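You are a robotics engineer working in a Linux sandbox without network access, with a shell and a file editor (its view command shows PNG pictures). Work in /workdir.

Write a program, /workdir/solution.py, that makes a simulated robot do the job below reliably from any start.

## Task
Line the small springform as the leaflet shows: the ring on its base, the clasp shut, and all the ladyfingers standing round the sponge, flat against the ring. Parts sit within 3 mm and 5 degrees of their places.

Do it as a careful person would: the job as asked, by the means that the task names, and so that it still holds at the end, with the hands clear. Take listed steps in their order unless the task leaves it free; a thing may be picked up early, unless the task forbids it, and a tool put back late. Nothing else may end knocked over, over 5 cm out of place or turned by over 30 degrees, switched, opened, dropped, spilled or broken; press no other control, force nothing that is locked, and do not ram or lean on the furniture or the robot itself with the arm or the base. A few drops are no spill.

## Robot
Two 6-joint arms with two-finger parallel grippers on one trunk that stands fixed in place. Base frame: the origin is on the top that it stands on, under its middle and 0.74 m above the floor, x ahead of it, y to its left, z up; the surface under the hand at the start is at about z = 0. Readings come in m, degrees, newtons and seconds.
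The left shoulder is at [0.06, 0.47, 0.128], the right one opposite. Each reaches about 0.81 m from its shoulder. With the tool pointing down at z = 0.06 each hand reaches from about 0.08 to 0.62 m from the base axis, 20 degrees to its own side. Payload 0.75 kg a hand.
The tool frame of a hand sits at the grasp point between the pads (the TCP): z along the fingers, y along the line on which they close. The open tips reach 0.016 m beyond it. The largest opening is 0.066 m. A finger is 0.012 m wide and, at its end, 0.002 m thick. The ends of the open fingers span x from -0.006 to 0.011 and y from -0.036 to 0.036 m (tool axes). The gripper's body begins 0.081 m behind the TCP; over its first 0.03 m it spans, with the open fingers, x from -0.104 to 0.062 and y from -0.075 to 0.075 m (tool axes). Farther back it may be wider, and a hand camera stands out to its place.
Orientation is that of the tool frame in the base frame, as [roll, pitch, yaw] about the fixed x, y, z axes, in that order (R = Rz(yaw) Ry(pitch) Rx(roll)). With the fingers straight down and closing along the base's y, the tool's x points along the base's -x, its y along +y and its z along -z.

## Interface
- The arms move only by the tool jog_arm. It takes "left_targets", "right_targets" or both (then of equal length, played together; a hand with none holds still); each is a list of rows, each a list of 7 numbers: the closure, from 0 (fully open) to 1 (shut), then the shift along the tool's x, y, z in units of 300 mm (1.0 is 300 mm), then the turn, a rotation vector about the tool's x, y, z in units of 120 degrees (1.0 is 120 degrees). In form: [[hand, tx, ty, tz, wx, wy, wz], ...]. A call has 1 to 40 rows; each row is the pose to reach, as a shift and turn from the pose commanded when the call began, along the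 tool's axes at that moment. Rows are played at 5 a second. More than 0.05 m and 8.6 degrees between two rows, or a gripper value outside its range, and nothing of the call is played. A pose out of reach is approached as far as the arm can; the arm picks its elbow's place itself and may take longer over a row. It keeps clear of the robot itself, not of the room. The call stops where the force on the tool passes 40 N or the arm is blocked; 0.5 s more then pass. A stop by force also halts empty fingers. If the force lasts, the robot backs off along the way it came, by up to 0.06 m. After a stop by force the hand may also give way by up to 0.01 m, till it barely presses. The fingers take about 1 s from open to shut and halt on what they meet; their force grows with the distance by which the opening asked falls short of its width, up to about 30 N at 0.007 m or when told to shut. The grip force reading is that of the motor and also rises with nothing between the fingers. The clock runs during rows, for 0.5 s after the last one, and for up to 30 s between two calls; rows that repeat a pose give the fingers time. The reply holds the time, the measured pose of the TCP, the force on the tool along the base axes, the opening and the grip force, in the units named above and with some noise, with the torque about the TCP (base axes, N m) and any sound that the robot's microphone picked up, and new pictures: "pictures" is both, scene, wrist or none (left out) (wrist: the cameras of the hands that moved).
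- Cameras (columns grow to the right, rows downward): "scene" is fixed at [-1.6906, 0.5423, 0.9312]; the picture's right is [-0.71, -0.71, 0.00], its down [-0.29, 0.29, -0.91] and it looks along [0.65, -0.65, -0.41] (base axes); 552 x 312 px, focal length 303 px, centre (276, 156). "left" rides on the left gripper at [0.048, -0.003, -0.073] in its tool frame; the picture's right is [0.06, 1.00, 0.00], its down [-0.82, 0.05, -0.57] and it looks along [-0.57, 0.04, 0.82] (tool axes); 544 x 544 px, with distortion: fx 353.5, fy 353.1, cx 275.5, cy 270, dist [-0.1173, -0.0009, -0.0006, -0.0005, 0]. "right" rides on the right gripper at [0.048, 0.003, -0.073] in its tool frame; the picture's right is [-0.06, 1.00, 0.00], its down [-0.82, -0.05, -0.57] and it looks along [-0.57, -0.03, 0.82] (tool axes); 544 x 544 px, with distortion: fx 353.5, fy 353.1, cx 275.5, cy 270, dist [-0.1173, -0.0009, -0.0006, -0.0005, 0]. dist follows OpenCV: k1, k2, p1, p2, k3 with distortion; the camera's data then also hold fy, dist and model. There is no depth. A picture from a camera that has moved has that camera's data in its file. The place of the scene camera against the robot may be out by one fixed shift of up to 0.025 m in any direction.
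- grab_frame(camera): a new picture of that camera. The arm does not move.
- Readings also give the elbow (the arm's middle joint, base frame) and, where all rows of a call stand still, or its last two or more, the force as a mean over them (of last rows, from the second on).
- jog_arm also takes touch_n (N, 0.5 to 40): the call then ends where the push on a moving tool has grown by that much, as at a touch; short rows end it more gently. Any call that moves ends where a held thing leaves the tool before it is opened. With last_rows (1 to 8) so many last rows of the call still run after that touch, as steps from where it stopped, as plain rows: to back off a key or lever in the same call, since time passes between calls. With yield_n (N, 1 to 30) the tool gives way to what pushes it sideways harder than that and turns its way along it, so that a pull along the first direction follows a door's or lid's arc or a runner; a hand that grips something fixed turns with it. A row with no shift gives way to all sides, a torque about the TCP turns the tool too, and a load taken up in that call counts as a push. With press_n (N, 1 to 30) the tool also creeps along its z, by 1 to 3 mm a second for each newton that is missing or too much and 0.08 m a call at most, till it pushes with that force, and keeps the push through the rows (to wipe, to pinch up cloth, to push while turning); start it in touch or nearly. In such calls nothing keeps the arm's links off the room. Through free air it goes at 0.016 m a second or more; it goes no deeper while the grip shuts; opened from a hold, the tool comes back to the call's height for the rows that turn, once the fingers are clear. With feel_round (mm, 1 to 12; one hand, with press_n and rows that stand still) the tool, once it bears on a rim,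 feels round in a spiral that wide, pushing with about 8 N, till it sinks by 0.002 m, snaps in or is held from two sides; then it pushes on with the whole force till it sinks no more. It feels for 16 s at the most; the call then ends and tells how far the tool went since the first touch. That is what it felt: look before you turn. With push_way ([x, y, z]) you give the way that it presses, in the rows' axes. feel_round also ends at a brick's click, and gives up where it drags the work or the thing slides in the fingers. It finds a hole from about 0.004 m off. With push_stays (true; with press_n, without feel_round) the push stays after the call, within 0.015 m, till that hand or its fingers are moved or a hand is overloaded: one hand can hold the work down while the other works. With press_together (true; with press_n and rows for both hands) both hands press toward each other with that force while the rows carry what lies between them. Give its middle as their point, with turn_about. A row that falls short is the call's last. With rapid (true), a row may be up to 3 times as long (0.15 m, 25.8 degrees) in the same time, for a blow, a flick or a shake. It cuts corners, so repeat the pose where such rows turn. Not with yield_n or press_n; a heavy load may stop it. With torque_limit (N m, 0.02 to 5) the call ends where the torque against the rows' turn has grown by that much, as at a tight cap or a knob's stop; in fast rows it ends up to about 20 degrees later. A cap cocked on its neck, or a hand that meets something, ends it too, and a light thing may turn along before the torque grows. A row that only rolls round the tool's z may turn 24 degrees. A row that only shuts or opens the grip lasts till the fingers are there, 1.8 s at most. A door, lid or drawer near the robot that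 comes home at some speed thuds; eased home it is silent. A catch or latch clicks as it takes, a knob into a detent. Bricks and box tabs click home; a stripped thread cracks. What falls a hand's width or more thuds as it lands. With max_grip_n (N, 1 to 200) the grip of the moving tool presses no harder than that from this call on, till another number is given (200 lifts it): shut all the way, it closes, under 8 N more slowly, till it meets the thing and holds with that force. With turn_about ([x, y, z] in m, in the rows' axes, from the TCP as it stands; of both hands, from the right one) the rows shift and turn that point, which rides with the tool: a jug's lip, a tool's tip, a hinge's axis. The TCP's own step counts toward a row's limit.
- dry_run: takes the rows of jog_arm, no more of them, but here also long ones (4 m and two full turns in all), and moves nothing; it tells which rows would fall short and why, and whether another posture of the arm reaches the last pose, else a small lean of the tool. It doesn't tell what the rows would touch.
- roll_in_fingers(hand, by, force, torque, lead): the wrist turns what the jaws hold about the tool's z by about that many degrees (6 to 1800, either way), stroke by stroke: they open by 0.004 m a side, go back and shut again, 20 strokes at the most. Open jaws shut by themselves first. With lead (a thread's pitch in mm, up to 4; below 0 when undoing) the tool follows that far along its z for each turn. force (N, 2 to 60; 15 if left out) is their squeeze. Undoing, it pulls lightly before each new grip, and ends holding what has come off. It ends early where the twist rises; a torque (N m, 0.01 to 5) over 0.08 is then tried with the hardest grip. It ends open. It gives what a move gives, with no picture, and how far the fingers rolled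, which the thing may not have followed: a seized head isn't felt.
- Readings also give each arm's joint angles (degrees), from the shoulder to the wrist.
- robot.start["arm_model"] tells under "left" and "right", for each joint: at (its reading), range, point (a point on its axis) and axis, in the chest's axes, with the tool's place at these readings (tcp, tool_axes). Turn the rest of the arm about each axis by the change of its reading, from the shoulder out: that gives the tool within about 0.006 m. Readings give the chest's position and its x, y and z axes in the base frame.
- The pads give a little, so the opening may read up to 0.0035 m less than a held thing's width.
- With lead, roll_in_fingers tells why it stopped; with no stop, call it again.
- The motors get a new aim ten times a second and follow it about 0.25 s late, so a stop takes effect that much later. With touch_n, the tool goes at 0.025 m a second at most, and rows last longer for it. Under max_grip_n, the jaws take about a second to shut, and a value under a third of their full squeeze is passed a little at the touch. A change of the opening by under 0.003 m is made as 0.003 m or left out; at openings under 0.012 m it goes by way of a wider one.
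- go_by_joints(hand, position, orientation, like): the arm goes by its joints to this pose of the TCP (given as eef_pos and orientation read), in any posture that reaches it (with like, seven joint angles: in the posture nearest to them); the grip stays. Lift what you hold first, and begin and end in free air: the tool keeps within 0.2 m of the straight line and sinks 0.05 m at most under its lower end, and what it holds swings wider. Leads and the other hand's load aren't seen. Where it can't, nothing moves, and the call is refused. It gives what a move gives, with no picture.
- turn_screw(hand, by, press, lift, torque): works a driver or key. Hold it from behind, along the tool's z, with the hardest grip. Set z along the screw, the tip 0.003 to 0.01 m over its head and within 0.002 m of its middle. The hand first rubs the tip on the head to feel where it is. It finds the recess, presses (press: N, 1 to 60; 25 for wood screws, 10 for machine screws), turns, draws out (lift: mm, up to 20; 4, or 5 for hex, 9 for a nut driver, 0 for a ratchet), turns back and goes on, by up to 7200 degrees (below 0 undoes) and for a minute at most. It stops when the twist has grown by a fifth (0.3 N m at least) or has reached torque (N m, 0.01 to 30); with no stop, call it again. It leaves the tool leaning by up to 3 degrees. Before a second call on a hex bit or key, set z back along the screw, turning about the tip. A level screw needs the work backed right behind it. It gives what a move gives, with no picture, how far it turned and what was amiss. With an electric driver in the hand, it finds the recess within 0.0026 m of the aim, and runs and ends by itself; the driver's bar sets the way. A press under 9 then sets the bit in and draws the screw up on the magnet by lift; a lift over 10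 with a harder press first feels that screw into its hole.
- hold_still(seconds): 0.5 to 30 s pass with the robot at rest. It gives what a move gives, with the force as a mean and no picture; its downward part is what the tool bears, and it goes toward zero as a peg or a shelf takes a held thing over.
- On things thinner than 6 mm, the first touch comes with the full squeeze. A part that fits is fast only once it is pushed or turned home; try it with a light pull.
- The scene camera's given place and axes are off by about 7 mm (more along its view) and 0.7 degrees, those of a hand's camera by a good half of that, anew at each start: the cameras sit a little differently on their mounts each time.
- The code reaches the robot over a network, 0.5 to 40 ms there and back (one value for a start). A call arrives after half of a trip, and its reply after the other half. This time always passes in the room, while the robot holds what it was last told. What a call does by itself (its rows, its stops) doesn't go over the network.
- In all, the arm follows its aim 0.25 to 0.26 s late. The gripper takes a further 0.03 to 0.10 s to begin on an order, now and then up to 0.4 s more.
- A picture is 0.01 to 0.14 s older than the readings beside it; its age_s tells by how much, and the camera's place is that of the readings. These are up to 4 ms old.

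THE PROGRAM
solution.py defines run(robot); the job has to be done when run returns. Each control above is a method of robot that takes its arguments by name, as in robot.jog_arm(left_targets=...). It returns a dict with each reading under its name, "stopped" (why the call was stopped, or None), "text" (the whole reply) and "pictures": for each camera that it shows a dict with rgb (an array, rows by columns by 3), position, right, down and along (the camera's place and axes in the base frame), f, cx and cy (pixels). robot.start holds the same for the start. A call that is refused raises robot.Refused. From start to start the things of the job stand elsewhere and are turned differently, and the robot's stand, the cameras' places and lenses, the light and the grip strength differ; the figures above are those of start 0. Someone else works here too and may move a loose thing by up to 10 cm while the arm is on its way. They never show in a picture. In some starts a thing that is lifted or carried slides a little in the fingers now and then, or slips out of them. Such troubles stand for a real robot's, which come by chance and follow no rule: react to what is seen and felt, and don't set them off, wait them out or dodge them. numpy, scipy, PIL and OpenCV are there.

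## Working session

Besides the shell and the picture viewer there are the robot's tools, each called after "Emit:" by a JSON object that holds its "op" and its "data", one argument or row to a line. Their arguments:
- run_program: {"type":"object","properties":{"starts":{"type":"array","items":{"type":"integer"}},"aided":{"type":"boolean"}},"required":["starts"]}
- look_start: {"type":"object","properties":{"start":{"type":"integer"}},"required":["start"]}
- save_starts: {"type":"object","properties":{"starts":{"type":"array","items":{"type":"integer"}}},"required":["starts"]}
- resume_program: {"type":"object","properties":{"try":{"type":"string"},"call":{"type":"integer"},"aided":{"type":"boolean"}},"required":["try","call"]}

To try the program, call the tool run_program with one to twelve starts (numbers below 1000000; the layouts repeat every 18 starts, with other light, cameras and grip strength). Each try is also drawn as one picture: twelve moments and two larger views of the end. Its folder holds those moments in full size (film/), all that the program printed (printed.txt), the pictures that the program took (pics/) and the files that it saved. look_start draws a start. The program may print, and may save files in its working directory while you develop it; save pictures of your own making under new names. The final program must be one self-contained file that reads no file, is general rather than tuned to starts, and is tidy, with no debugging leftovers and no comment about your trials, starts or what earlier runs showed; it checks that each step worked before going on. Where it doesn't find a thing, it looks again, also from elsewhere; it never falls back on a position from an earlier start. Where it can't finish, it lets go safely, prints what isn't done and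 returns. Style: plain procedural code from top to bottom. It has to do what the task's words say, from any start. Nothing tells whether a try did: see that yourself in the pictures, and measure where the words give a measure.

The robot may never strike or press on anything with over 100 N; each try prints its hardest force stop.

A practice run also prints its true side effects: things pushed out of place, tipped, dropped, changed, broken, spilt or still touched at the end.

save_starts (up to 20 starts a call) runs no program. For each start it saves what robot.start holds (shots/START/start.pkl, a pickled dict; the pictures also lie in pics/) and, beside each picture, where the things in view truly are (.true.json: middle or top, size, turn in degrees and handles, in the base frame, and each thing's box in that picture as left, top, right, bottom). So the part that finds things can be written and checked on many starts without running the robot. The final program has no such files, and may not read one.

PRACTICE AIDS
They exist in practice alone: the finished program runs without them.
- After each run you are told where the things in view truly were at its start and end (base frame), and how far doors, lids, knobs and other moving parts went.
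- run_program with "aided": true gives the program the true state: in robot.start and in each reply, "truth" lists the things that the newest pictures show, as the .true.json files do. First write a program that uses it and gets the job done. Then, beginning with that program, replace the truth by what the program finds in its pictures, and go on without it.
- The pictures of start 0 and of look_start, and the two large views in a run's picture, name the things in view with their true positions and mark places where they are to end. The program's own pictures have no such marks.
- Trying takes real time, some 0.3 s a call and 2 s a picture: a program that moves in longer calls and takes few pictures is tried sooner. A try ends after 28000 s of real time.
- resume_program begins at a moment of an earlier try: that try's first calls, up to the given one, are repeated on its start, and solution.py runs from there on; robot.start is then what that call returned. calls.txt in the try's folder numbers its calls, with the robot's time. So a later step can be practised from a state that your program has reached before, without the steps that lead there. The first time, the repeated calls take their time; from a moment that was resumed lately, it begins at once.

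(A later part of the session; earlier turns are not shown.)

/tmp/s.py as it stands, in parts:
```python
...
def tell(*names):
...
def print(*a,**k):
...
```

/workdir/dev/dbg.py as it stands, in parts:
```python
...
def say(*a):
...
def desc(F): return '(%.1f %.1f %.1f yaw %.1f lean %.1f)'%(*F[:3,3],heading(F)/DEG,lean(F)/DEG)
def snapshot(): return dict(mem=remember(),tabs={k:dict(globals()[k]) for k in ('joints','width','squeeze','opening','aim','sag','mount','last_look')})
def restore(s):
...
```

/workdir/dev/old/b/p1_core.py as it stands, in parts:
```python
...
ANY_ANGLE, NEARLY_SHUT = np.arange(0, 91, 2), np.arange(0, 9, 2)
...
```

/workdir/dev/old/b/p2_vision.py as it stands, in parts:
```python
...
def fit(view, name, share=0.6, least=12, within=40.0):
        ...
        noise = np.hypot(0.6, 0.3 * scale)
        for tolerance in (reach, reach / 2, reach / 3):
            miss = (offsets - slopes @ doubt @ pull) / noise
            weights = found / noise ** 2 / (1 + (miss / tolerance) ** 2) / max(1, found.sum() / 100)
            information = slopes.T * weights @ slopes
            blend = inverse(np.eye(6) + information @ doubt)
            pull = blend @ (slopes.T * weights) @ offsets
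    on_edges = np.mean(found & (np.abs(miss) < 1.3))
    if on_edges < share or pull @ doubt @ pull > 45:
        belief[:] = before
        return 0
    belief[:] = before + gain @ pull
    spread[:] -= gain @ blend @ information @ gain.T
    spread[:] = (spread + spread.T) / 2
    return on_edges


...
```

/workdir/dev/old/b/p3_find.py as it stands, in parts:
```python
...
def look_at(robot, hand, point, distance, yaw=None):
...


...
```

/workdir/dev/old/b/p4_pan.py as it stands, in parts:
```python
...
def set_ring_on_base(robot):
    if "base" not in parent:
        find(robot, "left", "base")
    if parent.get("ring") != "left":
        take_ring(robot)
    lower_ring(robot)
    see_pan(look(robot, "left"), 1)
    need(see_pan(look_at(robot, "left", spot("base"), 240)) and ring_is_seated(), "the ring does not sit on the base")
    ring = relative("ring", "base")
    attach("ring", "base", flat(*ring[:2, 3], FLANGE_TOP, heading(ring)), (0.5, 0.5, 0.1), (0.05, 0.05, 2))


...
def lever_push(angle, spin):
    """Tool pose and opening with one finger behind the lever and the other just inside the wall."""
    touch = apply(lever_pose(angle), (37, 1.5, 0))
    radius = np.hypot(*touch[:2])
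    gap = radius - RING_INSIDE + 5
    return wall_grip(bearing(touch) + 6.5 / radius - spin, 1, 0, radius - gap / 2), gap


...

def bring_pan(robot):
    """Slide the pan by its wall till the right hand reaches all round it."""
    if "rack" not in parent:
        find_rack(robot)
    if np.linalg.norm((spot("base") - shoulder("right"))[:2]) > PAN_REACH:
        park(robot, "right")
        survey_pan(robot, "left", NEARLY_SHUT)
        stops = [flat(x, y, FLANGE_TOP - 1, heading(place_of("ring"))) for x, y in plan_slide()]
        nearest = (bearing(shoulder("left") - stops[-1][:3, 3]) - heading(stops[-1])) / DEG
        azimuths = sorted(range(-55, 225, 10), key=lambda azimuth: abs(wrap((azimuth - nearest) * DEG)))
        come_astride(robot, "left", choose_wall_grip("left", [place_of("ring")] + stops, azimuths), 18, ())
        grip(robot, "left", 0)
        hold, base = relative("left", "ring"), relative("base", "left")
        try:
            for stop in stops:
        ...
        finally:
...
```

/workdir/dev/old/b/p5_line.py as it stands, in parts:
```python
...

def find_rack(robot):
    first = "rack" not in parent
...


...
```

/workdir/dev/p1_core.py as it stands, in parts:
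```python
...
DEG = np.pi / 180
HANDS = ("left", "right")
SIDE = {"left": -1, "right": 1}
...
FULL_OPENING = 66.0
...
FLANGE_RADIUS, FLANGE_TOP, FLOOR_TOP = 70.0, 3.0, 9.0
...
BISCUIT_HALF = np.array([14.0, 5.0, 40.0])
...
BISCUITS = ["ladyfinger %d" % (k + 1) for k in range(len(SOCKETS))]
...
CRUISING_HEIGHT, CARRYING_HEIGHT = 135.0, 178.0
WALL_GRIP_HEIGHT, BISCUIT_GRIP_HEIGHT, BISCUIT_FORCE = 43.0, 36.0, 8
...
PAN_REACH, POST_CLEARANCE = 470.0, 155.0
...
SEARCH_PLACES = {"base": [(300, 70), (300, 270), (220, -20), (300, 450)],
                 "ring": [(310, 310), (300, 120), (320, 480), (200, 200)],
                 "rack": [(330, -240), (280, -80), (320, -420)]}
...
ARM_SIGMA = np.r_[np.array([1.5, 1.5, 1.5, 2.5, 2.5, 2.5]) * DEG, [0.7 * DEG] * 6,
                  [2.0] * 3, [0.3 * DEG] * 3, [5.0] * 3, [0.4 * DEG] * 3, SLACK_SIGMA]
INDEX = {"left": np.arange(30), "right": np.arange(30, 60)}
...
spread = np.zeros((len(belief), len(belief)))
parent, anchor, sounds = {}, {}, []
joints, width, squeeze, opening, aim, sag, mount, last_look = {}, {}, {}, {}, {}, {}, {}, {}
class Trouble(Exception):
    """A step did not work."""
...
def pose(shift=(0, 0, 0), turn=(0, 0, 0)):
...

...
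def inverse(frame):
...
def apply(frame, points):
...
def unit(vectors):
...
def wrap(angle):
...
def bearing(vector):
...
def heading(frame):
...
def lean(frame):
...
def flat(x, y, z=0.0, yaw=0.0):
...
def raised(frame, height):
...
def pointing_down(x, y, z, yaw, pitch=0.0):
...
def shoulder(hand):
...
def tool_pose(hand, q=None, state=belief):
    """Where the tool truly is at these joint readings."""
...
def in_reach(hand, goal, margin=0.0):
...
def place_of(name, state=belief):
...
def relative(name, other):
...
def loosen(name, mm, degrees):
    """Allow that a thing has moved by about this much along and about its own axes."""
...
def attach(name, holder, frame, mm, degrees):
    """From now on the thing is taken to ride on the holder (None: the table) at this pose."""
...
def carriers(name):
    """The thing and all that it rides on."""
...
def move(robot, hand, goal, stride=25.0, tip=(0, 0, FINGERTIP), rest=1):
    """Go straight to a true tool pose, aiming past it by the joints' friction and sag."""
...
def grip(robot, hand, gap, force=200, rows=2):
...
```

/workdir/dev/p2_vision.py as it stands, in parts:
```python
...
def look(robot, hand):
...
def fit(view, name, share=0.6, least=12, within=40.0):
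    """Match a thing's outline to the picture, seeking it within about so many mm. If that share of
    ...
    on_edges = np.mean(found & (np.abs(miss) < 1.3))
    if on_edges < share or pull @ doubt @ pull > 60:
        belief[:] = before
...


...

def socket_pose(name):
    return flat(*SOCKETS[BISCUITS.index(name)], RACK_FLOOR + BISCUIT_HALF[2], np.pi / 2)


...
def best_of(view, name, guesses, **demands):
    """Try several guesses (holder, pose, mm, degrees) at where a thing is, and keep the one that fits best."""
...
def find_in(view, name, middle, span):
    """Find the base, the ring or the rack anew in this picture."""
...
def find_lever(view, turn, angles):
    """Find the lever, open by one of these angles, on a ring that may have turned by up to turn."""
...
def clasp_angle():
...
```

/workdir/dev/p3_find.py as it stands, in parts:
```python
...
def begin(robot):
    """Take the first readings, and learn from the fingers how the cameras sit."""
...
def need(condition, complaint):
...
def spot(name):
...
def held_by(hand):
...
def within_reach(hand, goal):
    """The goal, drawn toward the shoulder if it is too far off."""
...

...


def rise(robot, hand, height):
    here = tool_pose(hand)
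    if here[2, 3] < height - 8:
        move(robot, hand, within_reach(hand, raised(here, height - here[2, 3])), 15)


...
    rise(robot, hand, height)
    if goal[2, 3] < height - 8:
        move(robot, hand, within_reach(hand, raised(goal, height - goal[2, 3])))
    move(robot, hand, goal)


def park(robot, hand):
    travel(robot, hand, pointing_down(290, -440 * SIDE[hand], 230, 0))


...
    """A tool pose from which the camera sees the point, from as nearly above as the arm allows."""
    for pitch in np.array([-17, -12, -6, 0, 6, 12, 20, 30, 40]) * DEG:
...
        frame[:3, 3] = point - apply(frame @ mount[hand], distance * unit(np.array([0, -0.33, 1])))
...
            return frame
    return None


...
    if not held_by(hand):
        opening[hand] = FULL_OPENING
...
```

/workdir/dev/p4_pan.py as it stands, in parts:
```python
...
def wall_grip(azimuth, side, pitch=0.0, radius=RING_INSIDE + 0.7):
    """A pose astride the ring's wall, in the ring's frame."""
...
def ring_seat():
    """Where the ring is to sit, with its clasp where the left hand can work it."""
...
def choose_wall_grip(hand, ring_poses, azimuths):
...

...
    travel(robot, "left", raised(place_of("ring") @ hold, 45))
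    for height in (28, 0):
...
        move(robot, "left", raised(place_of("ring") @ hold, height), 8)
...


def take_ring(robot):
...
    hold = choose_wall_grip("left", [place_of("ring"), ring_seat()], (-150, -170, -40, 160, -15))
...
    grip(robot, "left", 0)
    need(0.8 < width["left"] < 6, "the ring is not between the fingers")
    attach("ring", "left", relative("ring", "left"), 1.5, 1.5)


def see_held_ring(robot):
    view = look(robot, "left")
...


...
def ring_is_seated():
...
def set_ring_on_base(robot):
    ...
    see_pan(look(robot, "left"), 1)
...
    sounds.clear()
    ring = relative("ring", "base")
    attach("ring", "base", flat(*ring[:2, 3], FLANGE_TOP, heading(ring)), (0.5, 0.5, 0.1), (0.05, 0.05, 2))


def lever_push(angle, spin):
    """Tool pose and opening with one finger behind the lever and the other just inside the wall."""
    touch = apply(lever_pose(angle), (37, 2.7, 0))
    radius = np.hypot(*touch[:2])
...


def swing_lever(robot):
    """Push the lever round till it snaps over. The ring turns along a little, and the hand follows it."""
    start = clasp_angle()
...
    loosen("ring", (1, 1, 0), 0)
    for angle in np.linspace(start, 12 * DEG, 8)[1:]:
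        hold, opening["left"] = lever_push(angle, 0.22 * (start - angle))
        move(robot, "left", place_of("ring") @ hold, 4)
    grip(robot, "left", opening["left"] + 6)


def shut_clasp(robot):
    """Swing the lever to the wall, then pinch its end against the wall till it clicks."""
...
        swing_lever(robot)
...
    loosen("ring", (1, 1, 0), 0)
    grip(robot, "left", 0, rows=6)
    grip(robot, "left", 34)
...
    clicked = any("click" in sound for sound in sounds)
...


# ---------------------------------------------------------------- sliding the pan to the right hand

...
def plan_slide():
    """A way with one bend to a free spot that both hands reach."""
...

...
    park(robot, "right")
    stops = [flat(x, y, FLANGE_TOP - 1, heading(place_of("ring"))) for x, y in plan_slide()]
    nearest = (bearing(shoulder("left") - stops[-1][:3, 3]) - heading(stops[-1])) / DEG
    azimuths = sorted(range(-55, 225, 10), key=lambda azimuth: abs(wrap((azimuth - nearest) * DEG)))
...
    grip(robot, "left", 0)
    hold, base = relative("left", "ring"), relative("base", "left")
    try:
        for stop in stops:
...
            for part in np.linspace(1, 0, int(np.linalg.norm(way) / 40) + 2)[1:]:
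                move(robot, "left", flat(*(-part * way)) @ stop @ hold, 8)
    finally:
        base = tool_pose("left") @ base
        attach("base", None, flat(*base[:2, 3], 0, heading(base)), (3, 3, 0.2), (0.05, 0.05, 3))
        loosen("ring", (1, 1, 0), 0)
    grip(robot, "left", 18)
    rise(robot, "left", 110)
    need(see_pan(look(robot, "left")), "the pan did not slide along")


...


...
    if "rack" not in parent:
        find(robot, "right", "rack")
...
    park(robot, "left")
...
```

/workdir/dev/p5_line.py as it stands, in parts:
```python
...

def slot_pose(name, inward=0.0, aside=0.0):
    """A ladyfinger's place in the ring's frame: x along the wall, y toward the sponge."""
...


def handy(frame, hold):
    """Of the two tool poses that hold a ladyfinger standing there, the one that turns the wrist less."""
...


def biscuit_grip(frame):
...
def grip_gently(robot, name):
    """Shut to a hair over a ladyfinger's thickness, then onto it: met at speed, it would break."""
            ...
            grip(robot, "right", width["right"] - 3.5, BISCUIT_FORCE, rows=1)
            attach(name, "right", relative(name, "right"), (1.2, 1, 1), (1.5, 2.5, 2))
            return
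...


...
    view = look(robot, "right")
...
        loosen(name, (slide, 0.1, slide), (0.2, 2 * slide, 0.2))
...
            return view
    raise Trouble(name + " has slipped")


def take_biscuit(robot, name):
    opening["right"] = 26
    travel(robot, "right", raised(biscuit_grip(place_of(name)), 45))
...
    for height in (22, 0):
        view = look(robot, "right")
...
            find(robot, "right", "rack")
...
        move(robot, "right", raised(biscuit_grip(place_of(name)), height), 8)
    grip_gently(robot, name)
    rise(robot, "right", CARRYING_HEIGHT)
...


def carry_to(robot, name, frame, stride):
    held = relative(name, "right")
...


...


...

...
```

```bash
cd /workdir/dev; grep -h "heard" ../runs/012*/say.txt ../runs/011*/say.txt | cut -c1-120 | head -8
python3 - <<'E'
s=open('p3_find.py').read()
i=s.index("def rise(")
s=s[:i]+'''def safe_height(hand):
    return CARRYING_HEIGHT if held_by(hand) in BISCUITS else CRUISING_HEIGHT


def rise(robot, hand, height):
    here = tool_pose(hand)
    if here[2, 3] < height - 8:
        move(robot, hand, within_reach(hand, raised(here, height - here[2, 3])), 15)


def travel(robot, hand, goal, height=None):
    """Go to a pose by way of a height that clears everything on the table; the other hand makes room."""
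    other = HANDS[hand == "left"]
    if np.linalg.norm((spot(other) - goal[:3, 3])[:2]) < 280 and abs(spot(other)[1]) < 400:
        park(robot, other)
    height = height or safe_height(hand)
    rise(robot, hand, height)
    if goal[2, 3] < height - 8:
        move(robot, hand, within_reach(hand, raised(goal, height - goal[2, 3])))
    move(robot, hand, goal)


def park(robot, hand):
    travel(robot, hand, pointing_down(290, -440 * SIDE[hand], 230, 0))


def viewpoint(hand, point, distance, yaw):
    """A tool pose from which the camera sees the point, from as nearly above as the arm allows."""
    for pitch in np.array([-17, -12, -6, 0, 6, 12, 20, 30, 40]) * DEG:
        frame = pointing_down(0, 0, 0, yaw, pitch)
        frame[:3, 3] = point - apply(frame @ mount[hand], distance * unit(np.array([0, -0.33, 1])))
        frame[2, 3] = max(frame[2, 3], safe_height(hand))
        if in_reach(hand, frame, 4) and np.linalg.norm((frame @ mount[hand])[:2, 3]) > 110:
            return frame
    return None


def look_from(robot, hand, frame):
    rise(robot, hand, safe_height(hand))
    if not held_by(hand):
        opening[hand] = FULL_OPENING
    travel(robot, hand, frame)
    return look(robot, hand)


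def viewpoints(hand, point, distance, turns=(0, 35, -35, 70, -70, 100, -100)):
    """Viewpoints from several sides, first from the arm's own."""
    outward = bearing(point - shoulder(hand))
    frames = [viewpoint(hand, point, distance, outward + turn * DEG) for turn in turns]
    return [frame for frame in frames if frame is not None]


def find(robot, hand, name):
    """Look for a thing where it last was, then over one part of the table after another."""
    last = [spot(name)[:2]] if name in parent else []
    for x, y in last + SEARCH_PLACES[name]:
        for frame in sorted(viewpoints(hand, np.array([x, y, 0.0]), 300), key=lambda frame: frame[0, 0])[:1]:
            view = look_from(robot, hand, frame)
            if find_in(view, name, (x, y), 180):
                return view
    raise Trouble("the %s was not found" % name)


def see_pan(view, moved=0.1):
    """Match the ring, and the base if it sits on that, allowing that they have moved by so many mm."""
    parts = carriers("ring")[::-1]
    loosen(parts[0], (moved, moved, 0), 0)
    return any([fit(view, name, least=20) for name in parts])


def find_clasp(robot, hand, angles):
    """Find the ring or the pan anew, and how its clasp is turned, looking first from the clasp's side."""
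    lowest = carriers("ring")[-1]
    for attempt in range(5):
        frames = viewpoints(hand, apply(place_of("ring"), (0, -20, 30)), 240)
        need(frames, "the %s is out of the %s camera's sight" % (lowest, hand))
        merit = [min(-(inverse(place_of("ring")) @ frame @ mount[hand])[1, 3], 70) - 4 * k for k, frame in enumerate(frames)]
        view = look_from(robot, hand, frames[(np.argmax(merit) + 3 * attempt) % len(frames)])
        if not (see_pan(view, 4) or find_in(view, lowest, spot(lowest), 130)):
            view = find(robot, hand, lowest)
        if find_lever(view, 180, angles):
            return
    raise Trouble("the clasp was not found")


'''
open('p3_find.py','w').write(s)

s=open('p4_pan.py').read()
i=s.index("def take_ring"); j=s.index("def see_held_ring")
s=s[:i]+'''def take_ring(robot):
    if not find_lever(find(robot, "left", "ring"), 180, ANY_ANGLE):
        find_clasp(robot, "left", ANY_ANGLE)
    hold = choose_wall_grip("left", [place_of("ring"), ring_seat()], (-150, -170, -40, 160, -15))
    come_astride(robot, hold, 30)
    need(see_pan(look(robot, "left")), "the ring has been moved")
    grip(robot, "left", 0)
    need(0.8 < width["left"] < 6, "the ring is not between the fingers")
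    attach("ring", "left", relative("ring", "left"), 1.5, 1.5)


'''+s[j:]
i=s.index("def come_astride"); j=s.index("def lever_push")
s=s[:i]+s[j:]
s=s.replace("def take_ring",'''def come_astride(robot, hold, gap):
    """Bring the left hand's open fingers down on both sides of the ring's wall."""
    opening["left"] = gap
    travel(robot, "left", raised(place_of("ring") @ hold, 45))
    for height in (28, 0):
        need(see_pan(look(robot, "left"), 1), "the ring has been moved")
        move(robot, "left", raised(place_of("ring") @ hold, height), 8)
    need(relative("left", "ring")[2, 3] < hold[2, 3] + 4, "the fingers did not get down beside the wall")


def take_ring''')
s=s.replace('''    need(see_pan(look_at(robot, "left", spot("base"), 240)) and ring_is_seated(), "the ring does not sit on the base")
''','''    view = look_from(robot, "left", viewpoints("left", spot("base"), 240)[0])
    need(see_pan(view) and ring_is_seated(), "the ring does not sit on the base")
    sounds.clear()
''')
s=s.replace("(37, 1.5, 0)","(37, 2.7, 0)")
i=s.index("def swing_lever"); j=s.index("# ---------------------------------------------------------------- sliding")
s=s[:i]+'''def swing_lever(robot):
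    """Push the lever round till it snaps over. The ring turns along a little, and the hand follows it."""
    start = clasp_angle()
    come_astride(robot, *lever_push(start, -6 * DEG))
    loosen("ring", (1, 1, 0), 0)
    for angle in np.linspace(start, 12 * DEG, 8)[1:]:
        hold, opening["left"] = lever_push(angle, 0.22 * (start - angle))
        move(robot, "left", place_of("ring") @ hold, 4)
    grip(robot, "left", opening["left"] + 6)


def shut_clasp(robot):
    """Swing the lever to the wall, then pinch its end against the wall till it clicks."""
    find_clasp(robot, "left", ANY_ANGLE)
    if clasp_angle() > 14 * DEG:
        swing_lever(robot)
        find_clasp(robot, "left", ANY_ANGLE)
        need(clasp_angle() < 14 * DEG, "the lever did not swing over")
    come_astride(robot, wall_grip(-114 * DEG, 1, 0, 72), 40)
    loosen("ring", (1, 1, 0), 0)
    grip(robot, "left", 0, rows=6)
    grip(robot, "left", 34)
    find_clasp(robot, "left", ANY_ANGLE)
    clicked = any("click" in sound for sound in sounds)
    need(clasp_angle() < (5 if clicked else 1.5) * DEG, "the clasp did not click shut")


'''+s[j:]
i=s.index("def bring_pan")
s=s[:i]+'''def slide_pan(robot):
    """Take the pan by its wall with the left hand and slide it over the table."""
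    find_clasp(robot, "left", SHUT)
    park(robot, "right")
    stops = [flat(x, y, FLANGE_TOP - 1, heading(place_of("ring"))) for x, y in plan_slide()]
    nearest = (bearing(shoulder("left") - stops[-1][:3, 3]) - heading(stops[-1])) / DEG
    azimuths = sorted(range(-55, 225, 10), key=lambda azimuth: abs(wrap((azimuth - nearest) * DEG)))
    come_astride(robot, choose_wall_grip("left", [place_of("ring")] + stops, azimuths), 18)
    grip(robot, "left", 0)
    hold, base = relative("left", "ring"), relative("base", "left")
    try:
        for stop in stops:
            way = (stop @ hold)[:2, 3] - spot("left")[:2]
            for part in np.linspace(1, 0, int(np.linalg.norm(way) / 40) + 2)[1:]:
                move(robot, "left", flat(*(-part * way)) @ stop @ hold, 8)
    finally:
        base = tool_pose("left") @ base
        attach("base", None, flat(*base[:2, 3], 0, heading(base)), (3, 3, 0.2), (0.05, 0.05, 3))
        loosen("ring", (1, 1, 0), 0)
    grip(robot, "left", 18)
    rise(robot, "left", 110)
    need(see_pan(look(robot, "left")), "the pan did not slide along")


def pan_is_handy():
    return np.linalg.norm((spot("base") - shoulder("right"))[:2]) < PAN_REACH


def ready_pan(robot):
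    """Bring the pan where the right hand reaches all round it, and measure how it is turned."""
    if "rack" not in parent:
        find(robot, "right", "rack")
    if not pan_is_handy():
        slide_pan(robot)
    park(robot, "left")
    find_clasp(robot, "right", SHUT)
    need(pan_is_handy(), "the pan is out of the right hand's reach")


'''
open('p4_pan.py','w').write(s)

s=open('p5_line.py').read()
i=s.index("def socket_pose"); j=s.index("def slot_pose"); s=s[:i]+s[j:]
i=s.index("def find_rack"); j=s.index("def handy"); s=s[:i]+s[j:]
s=s.replace("(0.7, 1, 0.5), (1.5, 1, 2))","(1.2, 1, 1), (1.5, 2.5, 2))")
i=s.index("def see_held")
s=s[:i]+'''def see_held(robot, name):
    view = look(robot, "right")
    for slide, share in ((0.15, 0.85), (2, 0.8), (6, 0.65)):
        loosen(name, (slide, 0.1, slide), (0.2, 2 * slide, 0.2))
        if fit(view, name, share):
            return view
    raise Trouble(name + " has slipped")


def take_biscuit(robot, name):
    opening["right"] = 26
    travel(robot, "right", raised(biscuit_grip(place_of(name)), 45))
    loosen("rack", (1.5, 1.5, 0), (0, 0, 0.5))
    for height in (22, 0):
        view = look(robot, "right")
        if not fit(view, "rack"):
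            find(robot, "right", "rack")
            raise Trouble("the rack has been moved")
        need(fit(view, name), name + " is not where it was")
        opening["right"] = 26 if height else 20
        move(robot, "right", raised(biscuit_grip(place_of(name)), height), 8)
    grip_gently(robot, name)
    rise(robot, "right", CARRYING_HEIGHT)
    see_held(robot, name)


def carry_to(robot, name, frame, stride):
    held = relative(name, "right")
    move(robot, "right", handy(place_of("ring") @ frame, inverse(held)), stride, apply(held, (0, 0, -30)))


def foot_miss(name):
    """How far a ladyfinger's foot lies beside its place, and how it is turned against it."""
    frame = inverse(slot_pose(name)) @ relative(name, "ring")
    return apply(frame, (0, 0, -BISCUIT_HALF[2]))[:2], wrap(2 * heading(frame)) / 2


def in_place(name, mm, degrees):
    shift, turn = foot_miss(name)
    return np.linalg.norm(shift) < mm and np.hypot(turn, lean(relative(name, "ring"))) < degrees * DEG


def lower_biscuit(robot, name):
    """Come down over the sponge, then outward into the row, so that no neighbour is pushed inward."""
    room = 0 if name in (BISCUITS[0], BISCUITS[-1]) else 2
    rise(robot, "right", CARRYING_HEIGHT)
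    for height, inward, aside in ((92, 7, 1), (42, 6, 1), (25, 0, 0.5)):
        carry_to(robot, name, raised(slot_pose(name, inward, aside * room), height), 20 if height > 60 else 6)
        if not see_pan(see_held(robot, name), 1 if height > 60 else 0.1) and height > 30:
            del parent["lever"]
            raise Trouble("the pan has been moved")


def see_standing(view, name):
    """Find a ladyfinger at its place in the pan, upright or leaning on the sponge."""
    shift, turn = foot_miss(name)
    upright = slot_pose(name) @ flat(*shift.clip(-3, 3), 0, turn)
    leaning = slot_pose(name) @ pose((shift[0], 10, -1.5), (-20 * DEG, 0, 0))
    return best_of(view, name, [("ring", upright, (1.5, 1, 0.3), (1, 0.3, 3)), ("ring", leaning, (3, 1, 1), (2, 6, 8))],
                   share=0.7)


def stand_biscuit(robot, name):
    """Line the foot up just over the pan's floor, set it down and let go."""
    for height in (8, 5, 8):
        carry_to(robot, name, raised(slot_pose(name), height), 6)
        see_pan(see_held(robot, name))
        check(name)
        if in_place(name, 1.2, 2.5):
            break
    carry_to(robot, name, raised(slot_pose(name), -2), 4)
    attach(name, "ring", relative(name, "ring"), 1, 2)
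    grip(robot, "right", 20, BISCUIT_FORCE)
    rise(robot, "right", CRUISING_HEIGHT)
    view = look(robot, "right")
    see_pan(view)
    need(see_standing(view, name), name + " is not seen in the pan")
    check(name)


def regrip_biscuit(robot, name):
    """Take a ladyfinger in the pan again; on the way the inner finger sweeps it upright."""
    shift, turn = foot_miss(name)
    upright = place_of("ring") @ slot_pose(name) @ flat(np.clip(shift[0], -3, 3), 0)
    opening["right"] = 48
    travel(robot, "right", raised(biscuit_grip(upright @ flat(0, 15)), 45))
    for gap in (48, 40, 32, 24, 17):
        opening["right"] = gap
        move(robot, "right", biscuit_grip(upright @ flat(0, gap / 2 - 8.5)), 6)
    attach(name, None, upright, 1, 1)
    grip_gently(robot, name)


def check(name):
    pass


def place_biscuit(robot, name):
    if "lever" not in parent or not pan_is_handy():
        ready_pan(robot)
    if parent[name] == "ring":
        regrip_biscuit(robot, name)
    else:
        if parent[name] == "rack":
            take_biscuit(robot, name)
        lower_biscuit(robot, name)
    stand_biscuit(robot, name)
    need(in_place(name, 2.3, 4), name + " is not at its place")


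def check_lining(robot):
    for frame in viewpoints("right", spot("base") + (0, 0, 50), 220, (0, -70)):
        view = look_from(robot, "right", frame)
        see_pan(view, 1)
        fit(view, "lever", 0.8, 24)
        for name in BISCUITS:
            see_standing(view, name)
    for name in BISCUITS:
        check(name)


# ---------------------------------------------------------------- the whole job

def back_off(robot):
    """After a mishap, free the fingers of what they are not meant to hold, and lift both hands."""
    for hand in HANDS:
        spread[INDEX[hand], INDEX[hand]] += (0.1 * ARM_SIGMA) ** 2
        if not held_by(hand) and opening[hand] < 18:
            grip(robot, hand, width[hand] + 12)
        rise(robot, hand, safe_height(hand))


def persist(robot, step, *details):
    for _ in range(4):
        try:
            back_off(robot)
            step(robot, *details)
            return True
        except (Trouble, robot.Refused) as trouble:
            print("Trying again:", trouble)
            if "slip" in str(trouble) or "stopped" in str(trouble):
                mishap(robot)
    return False


def run(robot):
    begin(robot)
    steps = [(set_ring_on_base,), (shut_clasp,), (ready_pan,)] + [(place_biscuit, name) for name in BISCUITS]
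    for step in steps + [(check_lining,)]:
        if not persist(robot, *step):
            break
    park(robot, "right")
'''
open('p5_line.py','w').write(s)
s=open('p1_core.py').read()
s=s.replace("ANY_ANGLE, NEARLY_SHUT, SHUT = np.arange(0, 91, 2), np.arange(0, 9, 2), [0]","ANY_ANGLE, SHUT = np.arange(0, 91, 2), [0]")
open('p1_core.py','w').write(s)
s=open('p2_vision.py').read()
s=s.replace("pull @ doubt @ pull > 45","pull @ doubt @ pull > 60")
open('p2_vision.py','w').write(s)
s=open('dbg.py').read()
s=s.replace("('joints','width',","('joints','width','squeeze',")
open('dbg.py','w').write(s)
E
cat > x7.py <<'E'

def mishap(robot):
    hand='left' if held_by('left') else 'right'
    look(robot,hand); say('MISHAP',hand,width,squeeze,opening)
    if squeeze[hand]>2.5 and width[hand]>max(0.8,opening[hand]+0.6) or not held_by(hand): return
    p=spot(hand)*(1,1,0); attach(held_by(hand),None,flat(0,0,-200),1,1)
    for f in viewpoints(hand,p,280,(0,70,-70)): look_from(robot,hand,f); tell('ring','base','ladyfinger')
    raise RuntimeError('dropped')
E
python3 mk.py x7.py; cp /workdir/solution.py /tmp/s.py; cd /tmp; python3 -m pyflakes s.py 2>&1 | head
```

```text
[c62 v24 t73] !! None ['heard: click']
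[c59 v23 t68] !! None ['heard: click']
[c77 v27 t92] !! None ['heard: click']
python3.13: No module named pyflakes
```

Emit:
{"op": "run_program", "data": {
  "starts": [0,1,3,4,5,6,7,8],
  "aided": true
}}

```text
start 0: the program ran to its end; ended at 234 s after 197 calls; force stops 0; side effects: ladyfinger is still touched; picture: runs/022_start0/film.png
truly, at the start (base frame, m): small pan base middle [0.344, 0.09, 0.015], turned -75.0 degrees; small pan ring middle [0.309, 0.411, 0.026], turned -70.0 degrees; ladyfinger middle [0.356, -0.295, 0.052], turned -180.0 degrees; ladyfinger middle [0.356, -0.259, 0.052], turned -180.0 degrees; ladyfinger middle [0.356, -0.223, 0.052], turned -180.0 degrees; ladyfinger middle [0.356, -0.187, 0.052], turned -180.0 degrees; ladyfinger middle [0.356, -0.151, 0.052], turned -180.0 degrees; ladyfinger middle [0.356, -0.115, 0.052], turned -180.0 degrees; ladyfinger middle [0.3, -0.295, 0.052], turned -180.0 degrees; ladyfinger middle [0.3, -0.259, 0.052], turned -180.0 degrees; ladyfinger middle [0.3, -0.223, 0.052], turned -180.0 degrees; ladyfinger middle [0.3, -0.187, 0.052], turned -180.0 degrees; ladyfinger middle [0.3, -0.151, 0.052], turned -180.0 degrees; ladyfinger middle [0.3, -0.115, 0.052], turned -180.0 degrees; striped tea towel middle [0.37, -0.43, 0.023], its own corners [[0.37, -0.462, 0.001], [0.48, -0.37, 0.009], [0.367, -0.375, 0.039], [0.214, -0.519, 0.001]], 21% lying open; springform leaflet middle [0.562, 0.089, 0.133], turned -90.0 degrees
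truly, at the end (base frame, m): small pan base middle [0.155, -0.089, 0.015], turned -84.0 degrees; small pan ring middle [0.155, -0.09, 0.029], turned -129.0 degrees; ladyfinger middle [0.356, -0.297, 0.052], turned -179.0 degrees; ladyfinger middle [0.355, -0.262, 0.052], turned -179.0 degrees; ladyfinger middle [0.354, -0.226, 0.052], turned -179.0 degrees; ladyfinger middle [0.354, -0.19, 0.052], turned -179.0 degrees; ladyfinger middle [0.353, -0.154, 0.052], turned -179.0 degrees; ladyfinger middle [0.353, -0.118, 0.052], turned -179.0 degrees; ladyfinger middle [0.3, -0.298, 0.052], turned -179.0 degrees; ladyfinger middle [0.282, -0.44, 0.193], turned -178.0 degrees; ladyfinger middle [0.206, -0.113, 0.049], turned -114.0 degrees; ladyfinger middle [0.189, -0.134, 0.049], turned -144.0 degrees; striped tea towel middle [0.37, -0.43, 0.023], its own corners [[0.37, -0.462, 0.001], [0.48, -0.37, 0.009], [0.367, -0.375, 0.039], [0.214, -0.519, 0.001]], 21% lying open; biscuit rack middle [0.326, -0.208, 0.015], turned -89.0 degrees
truly, parts that move: small pan clasp turns from 0 (shut) to 90 (open) degrees: 90 at the start, -0 to 90 on the way, 0 at the end; cream bakery box lid flap turns from 90 (shut) to 0 (open) degrees: 0 at the start, 0 to 0 on the way, 0 at the end; cream bakery box right lid wing turns from 90 (shut) to 0 (open) degrees: 0 at the start, 0 to 0 on the way, 0 at the end; cream bakery box lid turns from 90 (shut) to 0 (open) degrees: 0 at the start, 0 to 0 on the way, 0 at the end; cream bakery box back wall turns from 90 (shut) to 0 (open) degrees: -0 at the start, -0 to -0 on the way, -0 at the end
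Trying again: ladyfinger 5 has slipped
Trying again: ladyfinger 5 has slipped
Trying again: ladyfinger 5 has slipped
Trying again: ladyfinger 5 has slipped

start 1: the program ran to its end; ended at 53 s after 34 calls; force stops 0; side effects: none; picture: runs/022_start1/film.png
truly, at the start (base frame, m): small pan base middle [0.268, -0.04, 0.015], turned -171.0 degrees; small pan ring middle [0.251, 0.347, 0.026], turned -60.0 degrees; ladyfinger middle [0.324, -0.356, 0.052], turned 169.0 degrees; ladyfinger middle [0.331, -0.321, 0.052], turned 169.0 degrees; ladyfinger middle [0.338, -0.285, 0.052], turned 169.0 degrees; ladyfinger middle [0.344, -0.25, 0.052], turned 169.0 degrees; ladyfinger middle [0.351, -0.215, 0.052], turned 169.0 degrees; ladyfinger middle [0.358, -0.179, 0.052], turned 169.0 degrees; ladyfinger middle [0.269, -0.346, 0.052], turned 169.0 degrees; ladyfinger middle [0.276, -0.31, 0.052], turned 169.0 degrees; ladyfinger middle [0.283, -0.275, 0.052], turned 169.0 degrees; ladyfinger middle [0.289, -0.24, 0.052], turned 169.0 degrees; ladyfinger middle [0.296, -0.204, 0.052], turned 169.0 degrees; ladyfinger middle [0.303, -0.169, 0.052], turned 169.0 degrees; striped tea towel middle [0.37, -0.48, 0.023], its own corners [[0.37, -0.512, 0.001], [0.48, -0.42, 0.009], [0.367, -0.425, 0.039], [0.214, -0.569, 0.001]], 21% lying open; biscuit rack middle [0.313, -0.263, 0.015], turned -101.0 degrees
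truly, at the end (base frame, m): small pan base middle [0.268, -0.04, 0.015], turned -171.0 degrees; small pan ring middle [0.251, 0.347, 0.026], turned -60.0 degrees; ladyfinger middle [0.324, -0.356, 0.052], turned 169.0 degrees; ladyfinger middle [0.331, -0.321, 0.052], turned 169.0 degrees; ladyfinger middle [0.338, -0.285, 0.052], turned 169.0 degrees; ladyfinger middle [0.344, -0.25, 0.052], turned 169.0 degrees; ladyfinger middle [0.351, -0.215, 0.052], turned 169.0 degrees; ladyfinger middle [0.358, -0.179, 0.052], turned 169.0 degrees; ladyfinger middle [0.269, -0.346, 0.052], turned 169.0 degrees; ladyfinger middle [0.276, -0.31, 0.052], turned 169.0 degrees; ladyfinger middle [0.283, -0.275, 0.052], turned 169.0 degrees; ladyfinger middle [0.289, -0.24, 0.052], turned 169.0 degrees; ladyfinger middle [0.296, -0.204, 0.052], turned 169.0 degrees; ladyfinger middle [0.303, -0.169, 0.052], turned 169.0 degrees; small pan clasp middle [0.177, 0.289, 0.028], turned to 90.0 degrees (shut 0.0, open 90.0); striped tea towel middle [0.37, -0.48, 0.023], its own corners [[0.37, -0.512, 0.001], [0.48, -0.42, 0.009], [0.367, -0.425, 0.039], [0.214, -0.569, 0.001]], 21% lying open
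truly, parts that move: small pan clasp turns from 0 (shut) to 90 (open) degrees: 90 at the start, 90 to 90 on the way, 90 at the end
Trying again: the ring has been moved
Trying again: the ring has been moved
Trying again: the ring has been moved
Trying again: the ring has been moved

start 3: the program ran to its end; ended at 484 s after 384 calls; force stops 0; side effects: none; picture: runs/022_start3/film.png
truly, at the start (base frame, m): small pan base middle [0.336, 0.051, 0.015], turned 41.0 degrees; small pan ring middle [0.41, 0.354, 0.026], turned -72.0 degrees; ladyfinger middle [0.355, -0.304, 0.052], turned -178.0 degrees; ladyfinger middle [0.353, -0.268, 0.052], turned -178.0 degrees; ladyfinger middle [0.352, -0.232, 0.052], turned -178.0 degrees; ladyfinger middle [0.35, -0.196, 0.052], turned -178.0 degrees; ladyfinger middle [0.349, -0.16, 0.052], turned -178.0 degrees; ladyfinger middle [0.347, -0.124, 0.052], turned -178.0 degrees; ladyfinger middle [0.299, -0.306, 0.052], turned -178.0 degrees; ladyfinger middle [0.297, -0.27, 0.052], turned -178.0 degrees; ladyfinger middle [0.296, -0.234, 0.052], turned -178.0 degrees; ladyfinger middle [0.294, -0.198, 0.052], turned -178.0 degrees; ladyfinger middle [0.293, -0.162, 0.052], turned -178.0 degrees; ladyfinger middle [0.291, -0.126, 0.052], turned -178.0 degrees; striped tea towel middle [0.37, -0.43, 0.023], its own corners [[0.37, -0.462, 0.001], [0.48, -0.37, 0.009], [0.367, -0.375, 0.039], [0.214, -0.519, 0.001]], 21% lying open; biscuit rack middle [0.323, -0.215, 0.015], turned -88.0 degrees
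truly, at the end (base frame, m): small pan base middle [0.163, -0.084, 0.015], turned 37.0 degrees; small pan ring middle [0.163, -0.082, 0.029], turned -143.0 degrees; ladyfinger middle [0.17, -0.028, 0.049], turned 173.0 degrees; ladyfinger middle [0.217, -0.091, 0.049], turned -97.0 degrees; ladyfinger middle [0.206, -0.117, 0.049], turned -126.0 degrees; ladyfinger middle [0.183, -0.135, 0.049], turned -156.0 degrees; striped tea towel middle [0.37, -0.43, 0.023], its own corners [[0.37, -0.462, 0.001], [0.48, -0.37, 0.009], [0.367, -0.375, 0.039], [0.214, -0.519, 0.001]], 21% lying open; biscuit rack middle [0.317, -0.223, 0.015], turned -86.0 degrees
truly, parts that move: small pan clasp turns from 0 (shut) to 90 (open) degrees: 90 at the start, -0 to 90 on the way, 0 at the end
Trying again: the lever did not swing over

start 4: the program ran to its end; ended at 446 s after 381 calls; force stops 0; side effects: none; picture: runs/022_start4/film.png
truly, at the start (base frame, m): small pan base middle [0.341, 0.056, 0.015], turned -155.0 degrees; small pan ring middle [0.353, 0.253, 0.026], turned -116.0 degrees; ladyfinger middle [0.327, -0.301, 0.052], turned 166.0 degrees; ladyfinger middle [0.335, -0.266, 0.052], turned 166.0 degrees; ladyfinger middle [0.344, -0.231, 0.052], turned 166.0 degrees; ladyfinger middle [0.352, -0.196, 0.052], turned 166.0 degrees; ladyfinger middle [0.361, -0.161, 0.052], turned 166.0 degrees; ladyfinger middle [0.37, -0.126, 0.052], turned 166.0 degrees; ladyfinger middle [0.272, -0.288, 0.052], turned 166.0 degrees; ladyfinger middle [0.281, -0.253, 0.052], turned 166.0 degrees; ladyfinger middle [0.289, -0.218, 0.052], turned 166.0 degrees; ladyfinger middle [0.298, -0.183, 0.052], turned 166.0 degrees; ladyfinger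 middle [0.307, -0.148, 0.052], turned 166.0 degrees; ladyfinger middle [0.315, -0.113, 0.052], turned 166.0 degrees; biscuit rack middle [0.321, -0.207, 0.015], turned -104.0 degrees; springform leaflet middle [0.585, 0.025, 0.133], turned -85.0 degrees
truly, at the end (base frame, m): small pan base middle [0.193, -0.084, 0.015], turned -161.0 degrees; small pan ring middle [0.193, -0.084, 0.029], turned -147.0 degrees; ladyfinger middle [0.206, -0.031, 0.049], turned 168.0 degrees; ladyfinger middle [0.231, -0.044, 0.049], turned 136.0 degrees; ladyfinger middle [0.246, -0.068, 0.049], turned 107.0 degrees; ladyfinger middle [0.247, -0.097, 0.049], turned -103.0 degrees; ladyfinger middle [0.235, -0.121, 0.049], turned -133.0 degrees; striped tea towel middle [0.37, -0.43, 0.023], its own corners [[0.37, -0.462, 0.001], [0.48, -0.37, 0.009], [0.367, -0.375, 0.039], [0.214, -0.519, 0.001]], 21% lying open; biscuit rack middle [0.315, -0.217, 0.015], turned -103.0 degrees
truly, parts that move: small pan clasp turns from 0 (shut) to 90 (open) degrees: 90 at the start, -0 to 90 on the way, 0 at the end
Trying again: the lever did not swing over

start 5: the program ran to its end; ended at 456 s after 381 calls; force stops 0; side effects: none; picture: runs/022_start5/film.png
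truly, at the start (base frame, m): small pan base middle [0.262, -0.031, 0.015], turned 37.0 degrees; small pan ring middle [0.25, 0.295, 0.026], turned -135.0 degrees; ladyfinger middle [0.337, -0.394, 0.052], turned 171.0 degrees; ladyfinger middle [0.342, -0.358, 0.052], turned 171.0 degrees; ladyfinger middle [0.348, -0.322, 0.052], turned 171.0 degrees; ladyfinger middle [0.353, -0.287, 0.052], turned 171.0 degrees; ladyfinger middle [0.359, -0.251, 0.052], turned 171.0 degrees; ladyfinger middle [0.364, -0.216, 0.052], turned 171.0 degrees; ladyfinger middle [0.281, -0.385, 0.052], turned 171.0 degrees; ladyfinger middle [0.287, -0.349, 0.052], turned 171.0 degrees; ladyfinger middle [0.292, -0.314, 0.052], turned 171.0 degrees; ladyfinger middle [0.298, -0.278, 0.052], turned 171.0 degrees; ladyfinger middle [0.303, -0.243, 0.052], turned 171.0 degrees; ladyfinger middle [0.309, -0.207, 0.052], turned 171.0 degrees; biscuit rack middle [0.323, -0.3, 0.015], turned -99.0 degrees; striped tea towel middle [0.37, -0.53, 0.023], its own corners [[0.37, -0.562, 0.001], [0.48, -0.47, 0.009], [0.367, -0.475, 0.039], [0.214, -0.619, 0.001]], 21% lying open
truly, at the end (base frame, m): small pan base middle [0.209, -0.085, 0.015], turned 36.0 degrees; small pan ring middle [0.208, -0.084, 0.029], turned -144.0 degrees; ladyfinger middle [0.219, -0.032, 0.049], turned 174.0 degrees; striped tea towel middle [0.37, -0.53, 0.023], its own corners [[0.37, -0.562, 0.001], [0.48, -0.47, 0.009], [0.367, -0.475, 0.039], [0.214, -0.619, 0.001]], 21% lying open; biscuit rack middle [0.316, -0.307, 0.015], turned -99.0 degrees; springform leaflet middle [0.538, -0.109, 0.133], turned -83.0 degrees
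truly, parts that move: small pan clasp turns from 0 (shut) to 90 (open) degrees: 90 at the start, -0 to 90 on the way, 0 at the end
Trying again: ladyfinger 8 is not seen in the pan
Trying again: ladyfinger 8 is not at its place

start 6: the program ran to its end; ended at 264 s after 219 calls; force stops 0; side effects: none; picture: runs/022_start6/film.png
truly, at the start (base frame, m): small pan base middle [0.326, 0.104, 0.015], turned -21.0 degrees; small pan ring middle [0.351, 0.382, 0.026], turned -109.0 degrees; ladyfinger middle [0.321, -0.296, 0.052], turned 177.0 degrees; ladyfinger middle [0.323, -0.26, 0.052], turned 177.0 degrees; ladyfinger middle [0.325, -0.224, 0.052], turned 177.0 degrees; ladyfinger middle [0.327, -0.188, 0.052], turned 177.0 degrees; ladyfinger middle [0.329, -0.152, 0.052], turned 177.0 degrees; ladyfinger middle [0.331, -0.116, 0.052], turned 177.0 degrees; ladyfinger middle [0.265, -0.292, 0.052], turned 177.0 degrees; ladyfinger middle [0.267, -0.256, 0.052], turned 177.0 degrees; ladyfinger middle [0.269, -0.221, 0.052], turned 177.0 degrees; ladyfinger middle [0.271, -0.185, 0.052], turned 177.0 degrees; ladyfinger middle [0.273, -0.149, 0.052], turned 177.0 degrees; ladyfinger middle [0.275, -0.113, 0.052], turned 177.0 degrees; springform leaflet middle [0.571, 0.049, 0.133], turned -89.0 degrees; biscuit rack middle [0.298, -0.204, 0.015], turned -93.0 degrees
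truly, at the end (base frame, m): small pan base middle [0.143, -0.083, 0.015], turned -26.0 degrees; small pan ring middle [0.143, -0.083, 0.029], turned -133.0 degrees; ladyfinger middle [0.321, -0.299, 0.052], turned 178.0 degrees; ladyfinger middle [0.322, -0.263, 0.052], turned 178.0 degrees; ladyfinger middle [0.324, -0.227, 0.052], turned 178.0 degrees; ladyfinger middle [0.325, -0.191, 0.052], turned 178.0 degrees; ladyfinger middle [0.326, -0.155, 0.052], turned 178.0 degrees; ladyfinger middle [0.327, -0.119, 0.052], turned 178.0 degrees; ladyfinger middle [0.265, -0.297, 0.052], turned 178.0 degrees; ladyfinger middle [0.267, -0.261, 0.052], turned 178.0 degrees; ladyfinger middle [0.268, -0.225, 0.052], turned 178.0 degrees; ladyfinger middle [0.193, -0.107, 0.049], turned -117.0 degrees; ladyfinger middle [0.173, -0.13, 0.049], turned -147.0 degrees; ladyfinger middle [0.145, -0.138, 0.049], turned -176.0 degrees; striped tea towel middle [0.37, -0.43, 0.023], its own corners [[0.37, -0.462, 0.001], [0.48, -0.37, 0.009], [0.367, -0.375, 0.039], [0.214, -0.519, 0.001]], 21% lying open; biscuit rack middle [0.296, -0.208, 0.015], turned -92.0 degrees
truly, parts that move: small pan clasp turns from 0 (shut) to 90 (open) degrees: 90 at the start, -0 to 90 on the way, 0 at the end
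Trying again: the ring has been moved
Trying again: ladyfinger 3 is not at its place
Trying again: ladyfinger 3 is not at its place
Trying again: ladyfinger 3 is not at its place
Trying again: ladyfinger 3 is not at its place

start 7: the program ran to its end; ended at 59 s after 40 calls; force stops 0; side effects: none; picture: runs/022_start7/film.png
truly, at the start (base frame, m): small pan base middle [0.342, 0.083, 0.015], turned 179.0 degrees; small pan ring middle [0.221, 0.352, 0.026], turned -40.0 degrees; ladyfinger middle [0.291, -0.291, 0.052], turned 159.0 degrees; ladyfinger middle [0.304, -0.258, 0.052], turned 159.0 degrees; ladyfinger middle [0.317, -0.224, 0.052], turned 159.0 degrees; ladyfinger middle [0.33, -0.191, 0.052], turned 159.0 degrees; ladyfinger middle [0.343, -0.157, 0.052], turned 159.0 degrees; ladyfinger middle [0.356, -0.124, 0.052], turned 159.0 degrees; ladyfinger middle [0.239, -0.271, 0.052], turned 159.0 degrees; ladyfinger middle [0.252, -0.238, 0.052], turned 159.0 degrees; ladyfinger middle [0.264, -0.204, 0.052], turned 159.0 degrees; ladyfinger middle [0.277, -0.171, 0.052], turned 159.0 degrees; ladyfinger middle [0.29, -0.137, 0.052], turned 159.0 degrees; ladyfinger middle [0.303, -0.103, 0.052], turned 159.0 degrees; springform leaflet middle [0.559, 0.014, 0.133], turned -84.0 degrees; biscuit rack middle [0.297, -0.197, 0.015], turned -111.0 degrees
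truly, at the end (base frame, m): small pan base middle [0.342, 0.083, 0.015], turned 179.0 degrees; small pan ring middle [0.221, 0.352, 0.026], turned -40.0 degrees; ladyfinger middle [0.291, -0.291, 0.052], turned 159.0 degrees; ladyfinger middle [0.304, -0.258, 0.052], turned 159.0 degrees; ladyfinger middle [0.317, -0.224, 0.052], turned 159.0 degrees; ladyfinger middle [0.33, -0.191, 0.052], turned 159.0 degrees; ladyfinger middle [0.343, -0.157, 0.052], turned 159.0 degrees; ladyfinger middle [0.356, -0.124, 0.052], turned 159.0 degrees; ladyfinger middle [0.239, -0.271, 0.052], turned 159.0 degrees; ladyfinger middle [0.252, -0.238, 0.052], turned 159.0 degrees; ladyfinger middle [0.264, -0.204, 0.052], turned 159.0 degrees; ladyfinger middle [0.277, -0.171, 0.052], turned 159.0 degrees; ladyfinger middle [0.29, -0.137, 0.052], turned 159.0 degrees; small pan clasp middle [0.171, 0.272, 0.028], turned to 90.0 degrees (shut 0.0, open 90.0); striped tea towel middle [0.37, -0.43, 0.023], its own corners [[0.37, -0.462, 0.001], [0.48, -0.37, 0.009], [0.367, -0.375, 0.039], [0.214, -0.519, 0.001]], 21% lying open; biscuit rack middle [0.297, -0.197, 0.015], turned -111.0 degrees
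truly, parts that move: small pan clasp turns from 0 (shut) to 90 (open) degrees: 90 at the start, 90 to 90 on the way, 90 at the end
Trying again: the left arm was stopped: out of reach
Trying again: the left arm was stopped: out of reach
Trying again: the left arm was stopped: out of reach
Trying again: the left arm was stopped: out of reach

start 8: the program ran to its end; ended at 31 s after 29 calls; force stops 0; side effects: pan ring is still touched; picture: runs/022_start8/film.png
truly, at the start (base frame, m): small pan base middle [0.317, 0.089, 0.015], turned -138.0 degrees; small pan ring middle [0.27, 0.395, 0.026], turned -74.0 degrees; ladyfinger middle [0.362, -0.295, 0.052], turned -172.0 degrees; ladyfinger middle [0.357, -0.259, 0.052], turned -172.0 degrees; ladyfinger middle [0.352, -0.224, 0.052], turned -172.0 degrees; ladyfinger middle [0.346, -0.188, 0.052], turned -172.0 degrees; ladyfinger middle [0.341, -0.153, 0.052], turned -172.0 degrees; ladyfinger middle [0.336, -0.117, 0.052], turned -172.0 degrees; ladyfinger middle [0.307, -0.303, 0.052], turned -172.0 degrees; ladyfinger middle [0.301, -0.268, 0.052], turned -172.0 degrees; ladyfinger middle [0.296, -0.232, 0.052], turned -172.0 degrees; ladyfinger middle [0.291, -0.196, 0.052], turned -172.0 degrees; ladyfinger middle [0.286, -0.161, 0.052], turned -172.0 degrees; ladyfinger middle [0.28, -0.125, 0.052], turned -172.0 degrees; striped tea towel middle [0.37, -0.43, 0.023], its own corners [[0.37, -0.462, 0.001], [0.48, -0.37, 0.009], [0.367, -0.375, 0.039], [0.214, -0.519, 0.001]], 21% lying open; springform leaflet middle [0.582, 0.024, 0.133], turned -84.0 degrees
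truly, at the end (base frame, m): small pan base middle [0.317, 0.089, 0.015], turned -138.0 degrees; small pan ring middle [0.271, 0.395, 0.118], turned -74.0 degrees; ladyfinger middle [0.362, -0.295, 0.052], turned -172.0 degrees; ladyfinger middle [0.357, -0.259, 0.052], turned -172.0 degrees; ladyfinger middle [0.352, -0.224, 0.052], turned -172.0 degrees; ladyfinger middle [0.346, -0.188, 0.052], turned -172.0 degrees; ladyfinger middle [0.341, -0.153, 0.052], turned -172.0 degrees; ladyfinger middle [0.336, -0.117, 0.052], turned -172.0 degrees; ladyfinger middle [0.307, -0.303, 0.052], turned -172.0 degrees; ladyfinger middle [0.301, -0.268, 0.052], turned -172.0 degrees; ladyfinger middle [0.296, -0.232, 0.052], turned -172.0 degrees; ladyfinger middle [0.291, -0.196, 0.052], turned -172.0 degrees; ladyfinger middle [0.286, -0.161, 0.052], turned -172.0 degrees; ladyfinger middle [0.28, -0.125, 0.052], turned -172.0 degrees; striped tea towel middle [0.37, -0.43, 0.023], its own corners [[0.37, -0.462, 0.001], [0.48, -0.37, 0.009], [0.367, -0.375, 0.039], [0.214, -0.519, 0.001]], 21% lying open; biscuit rack middle [0.321, -0.21, 0.015], turned -82.0 degrees
truly, parts that move: small pan clasp turns from 0 (shut) to 90 (open) degrees: 90 at the start, 90 to 90 on the way, 90 at the end
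Trying again: the ring has slipped
Trying again: the ring has slipped
Trying again: the ring has slipped
Trying again: the ring has slipped
```

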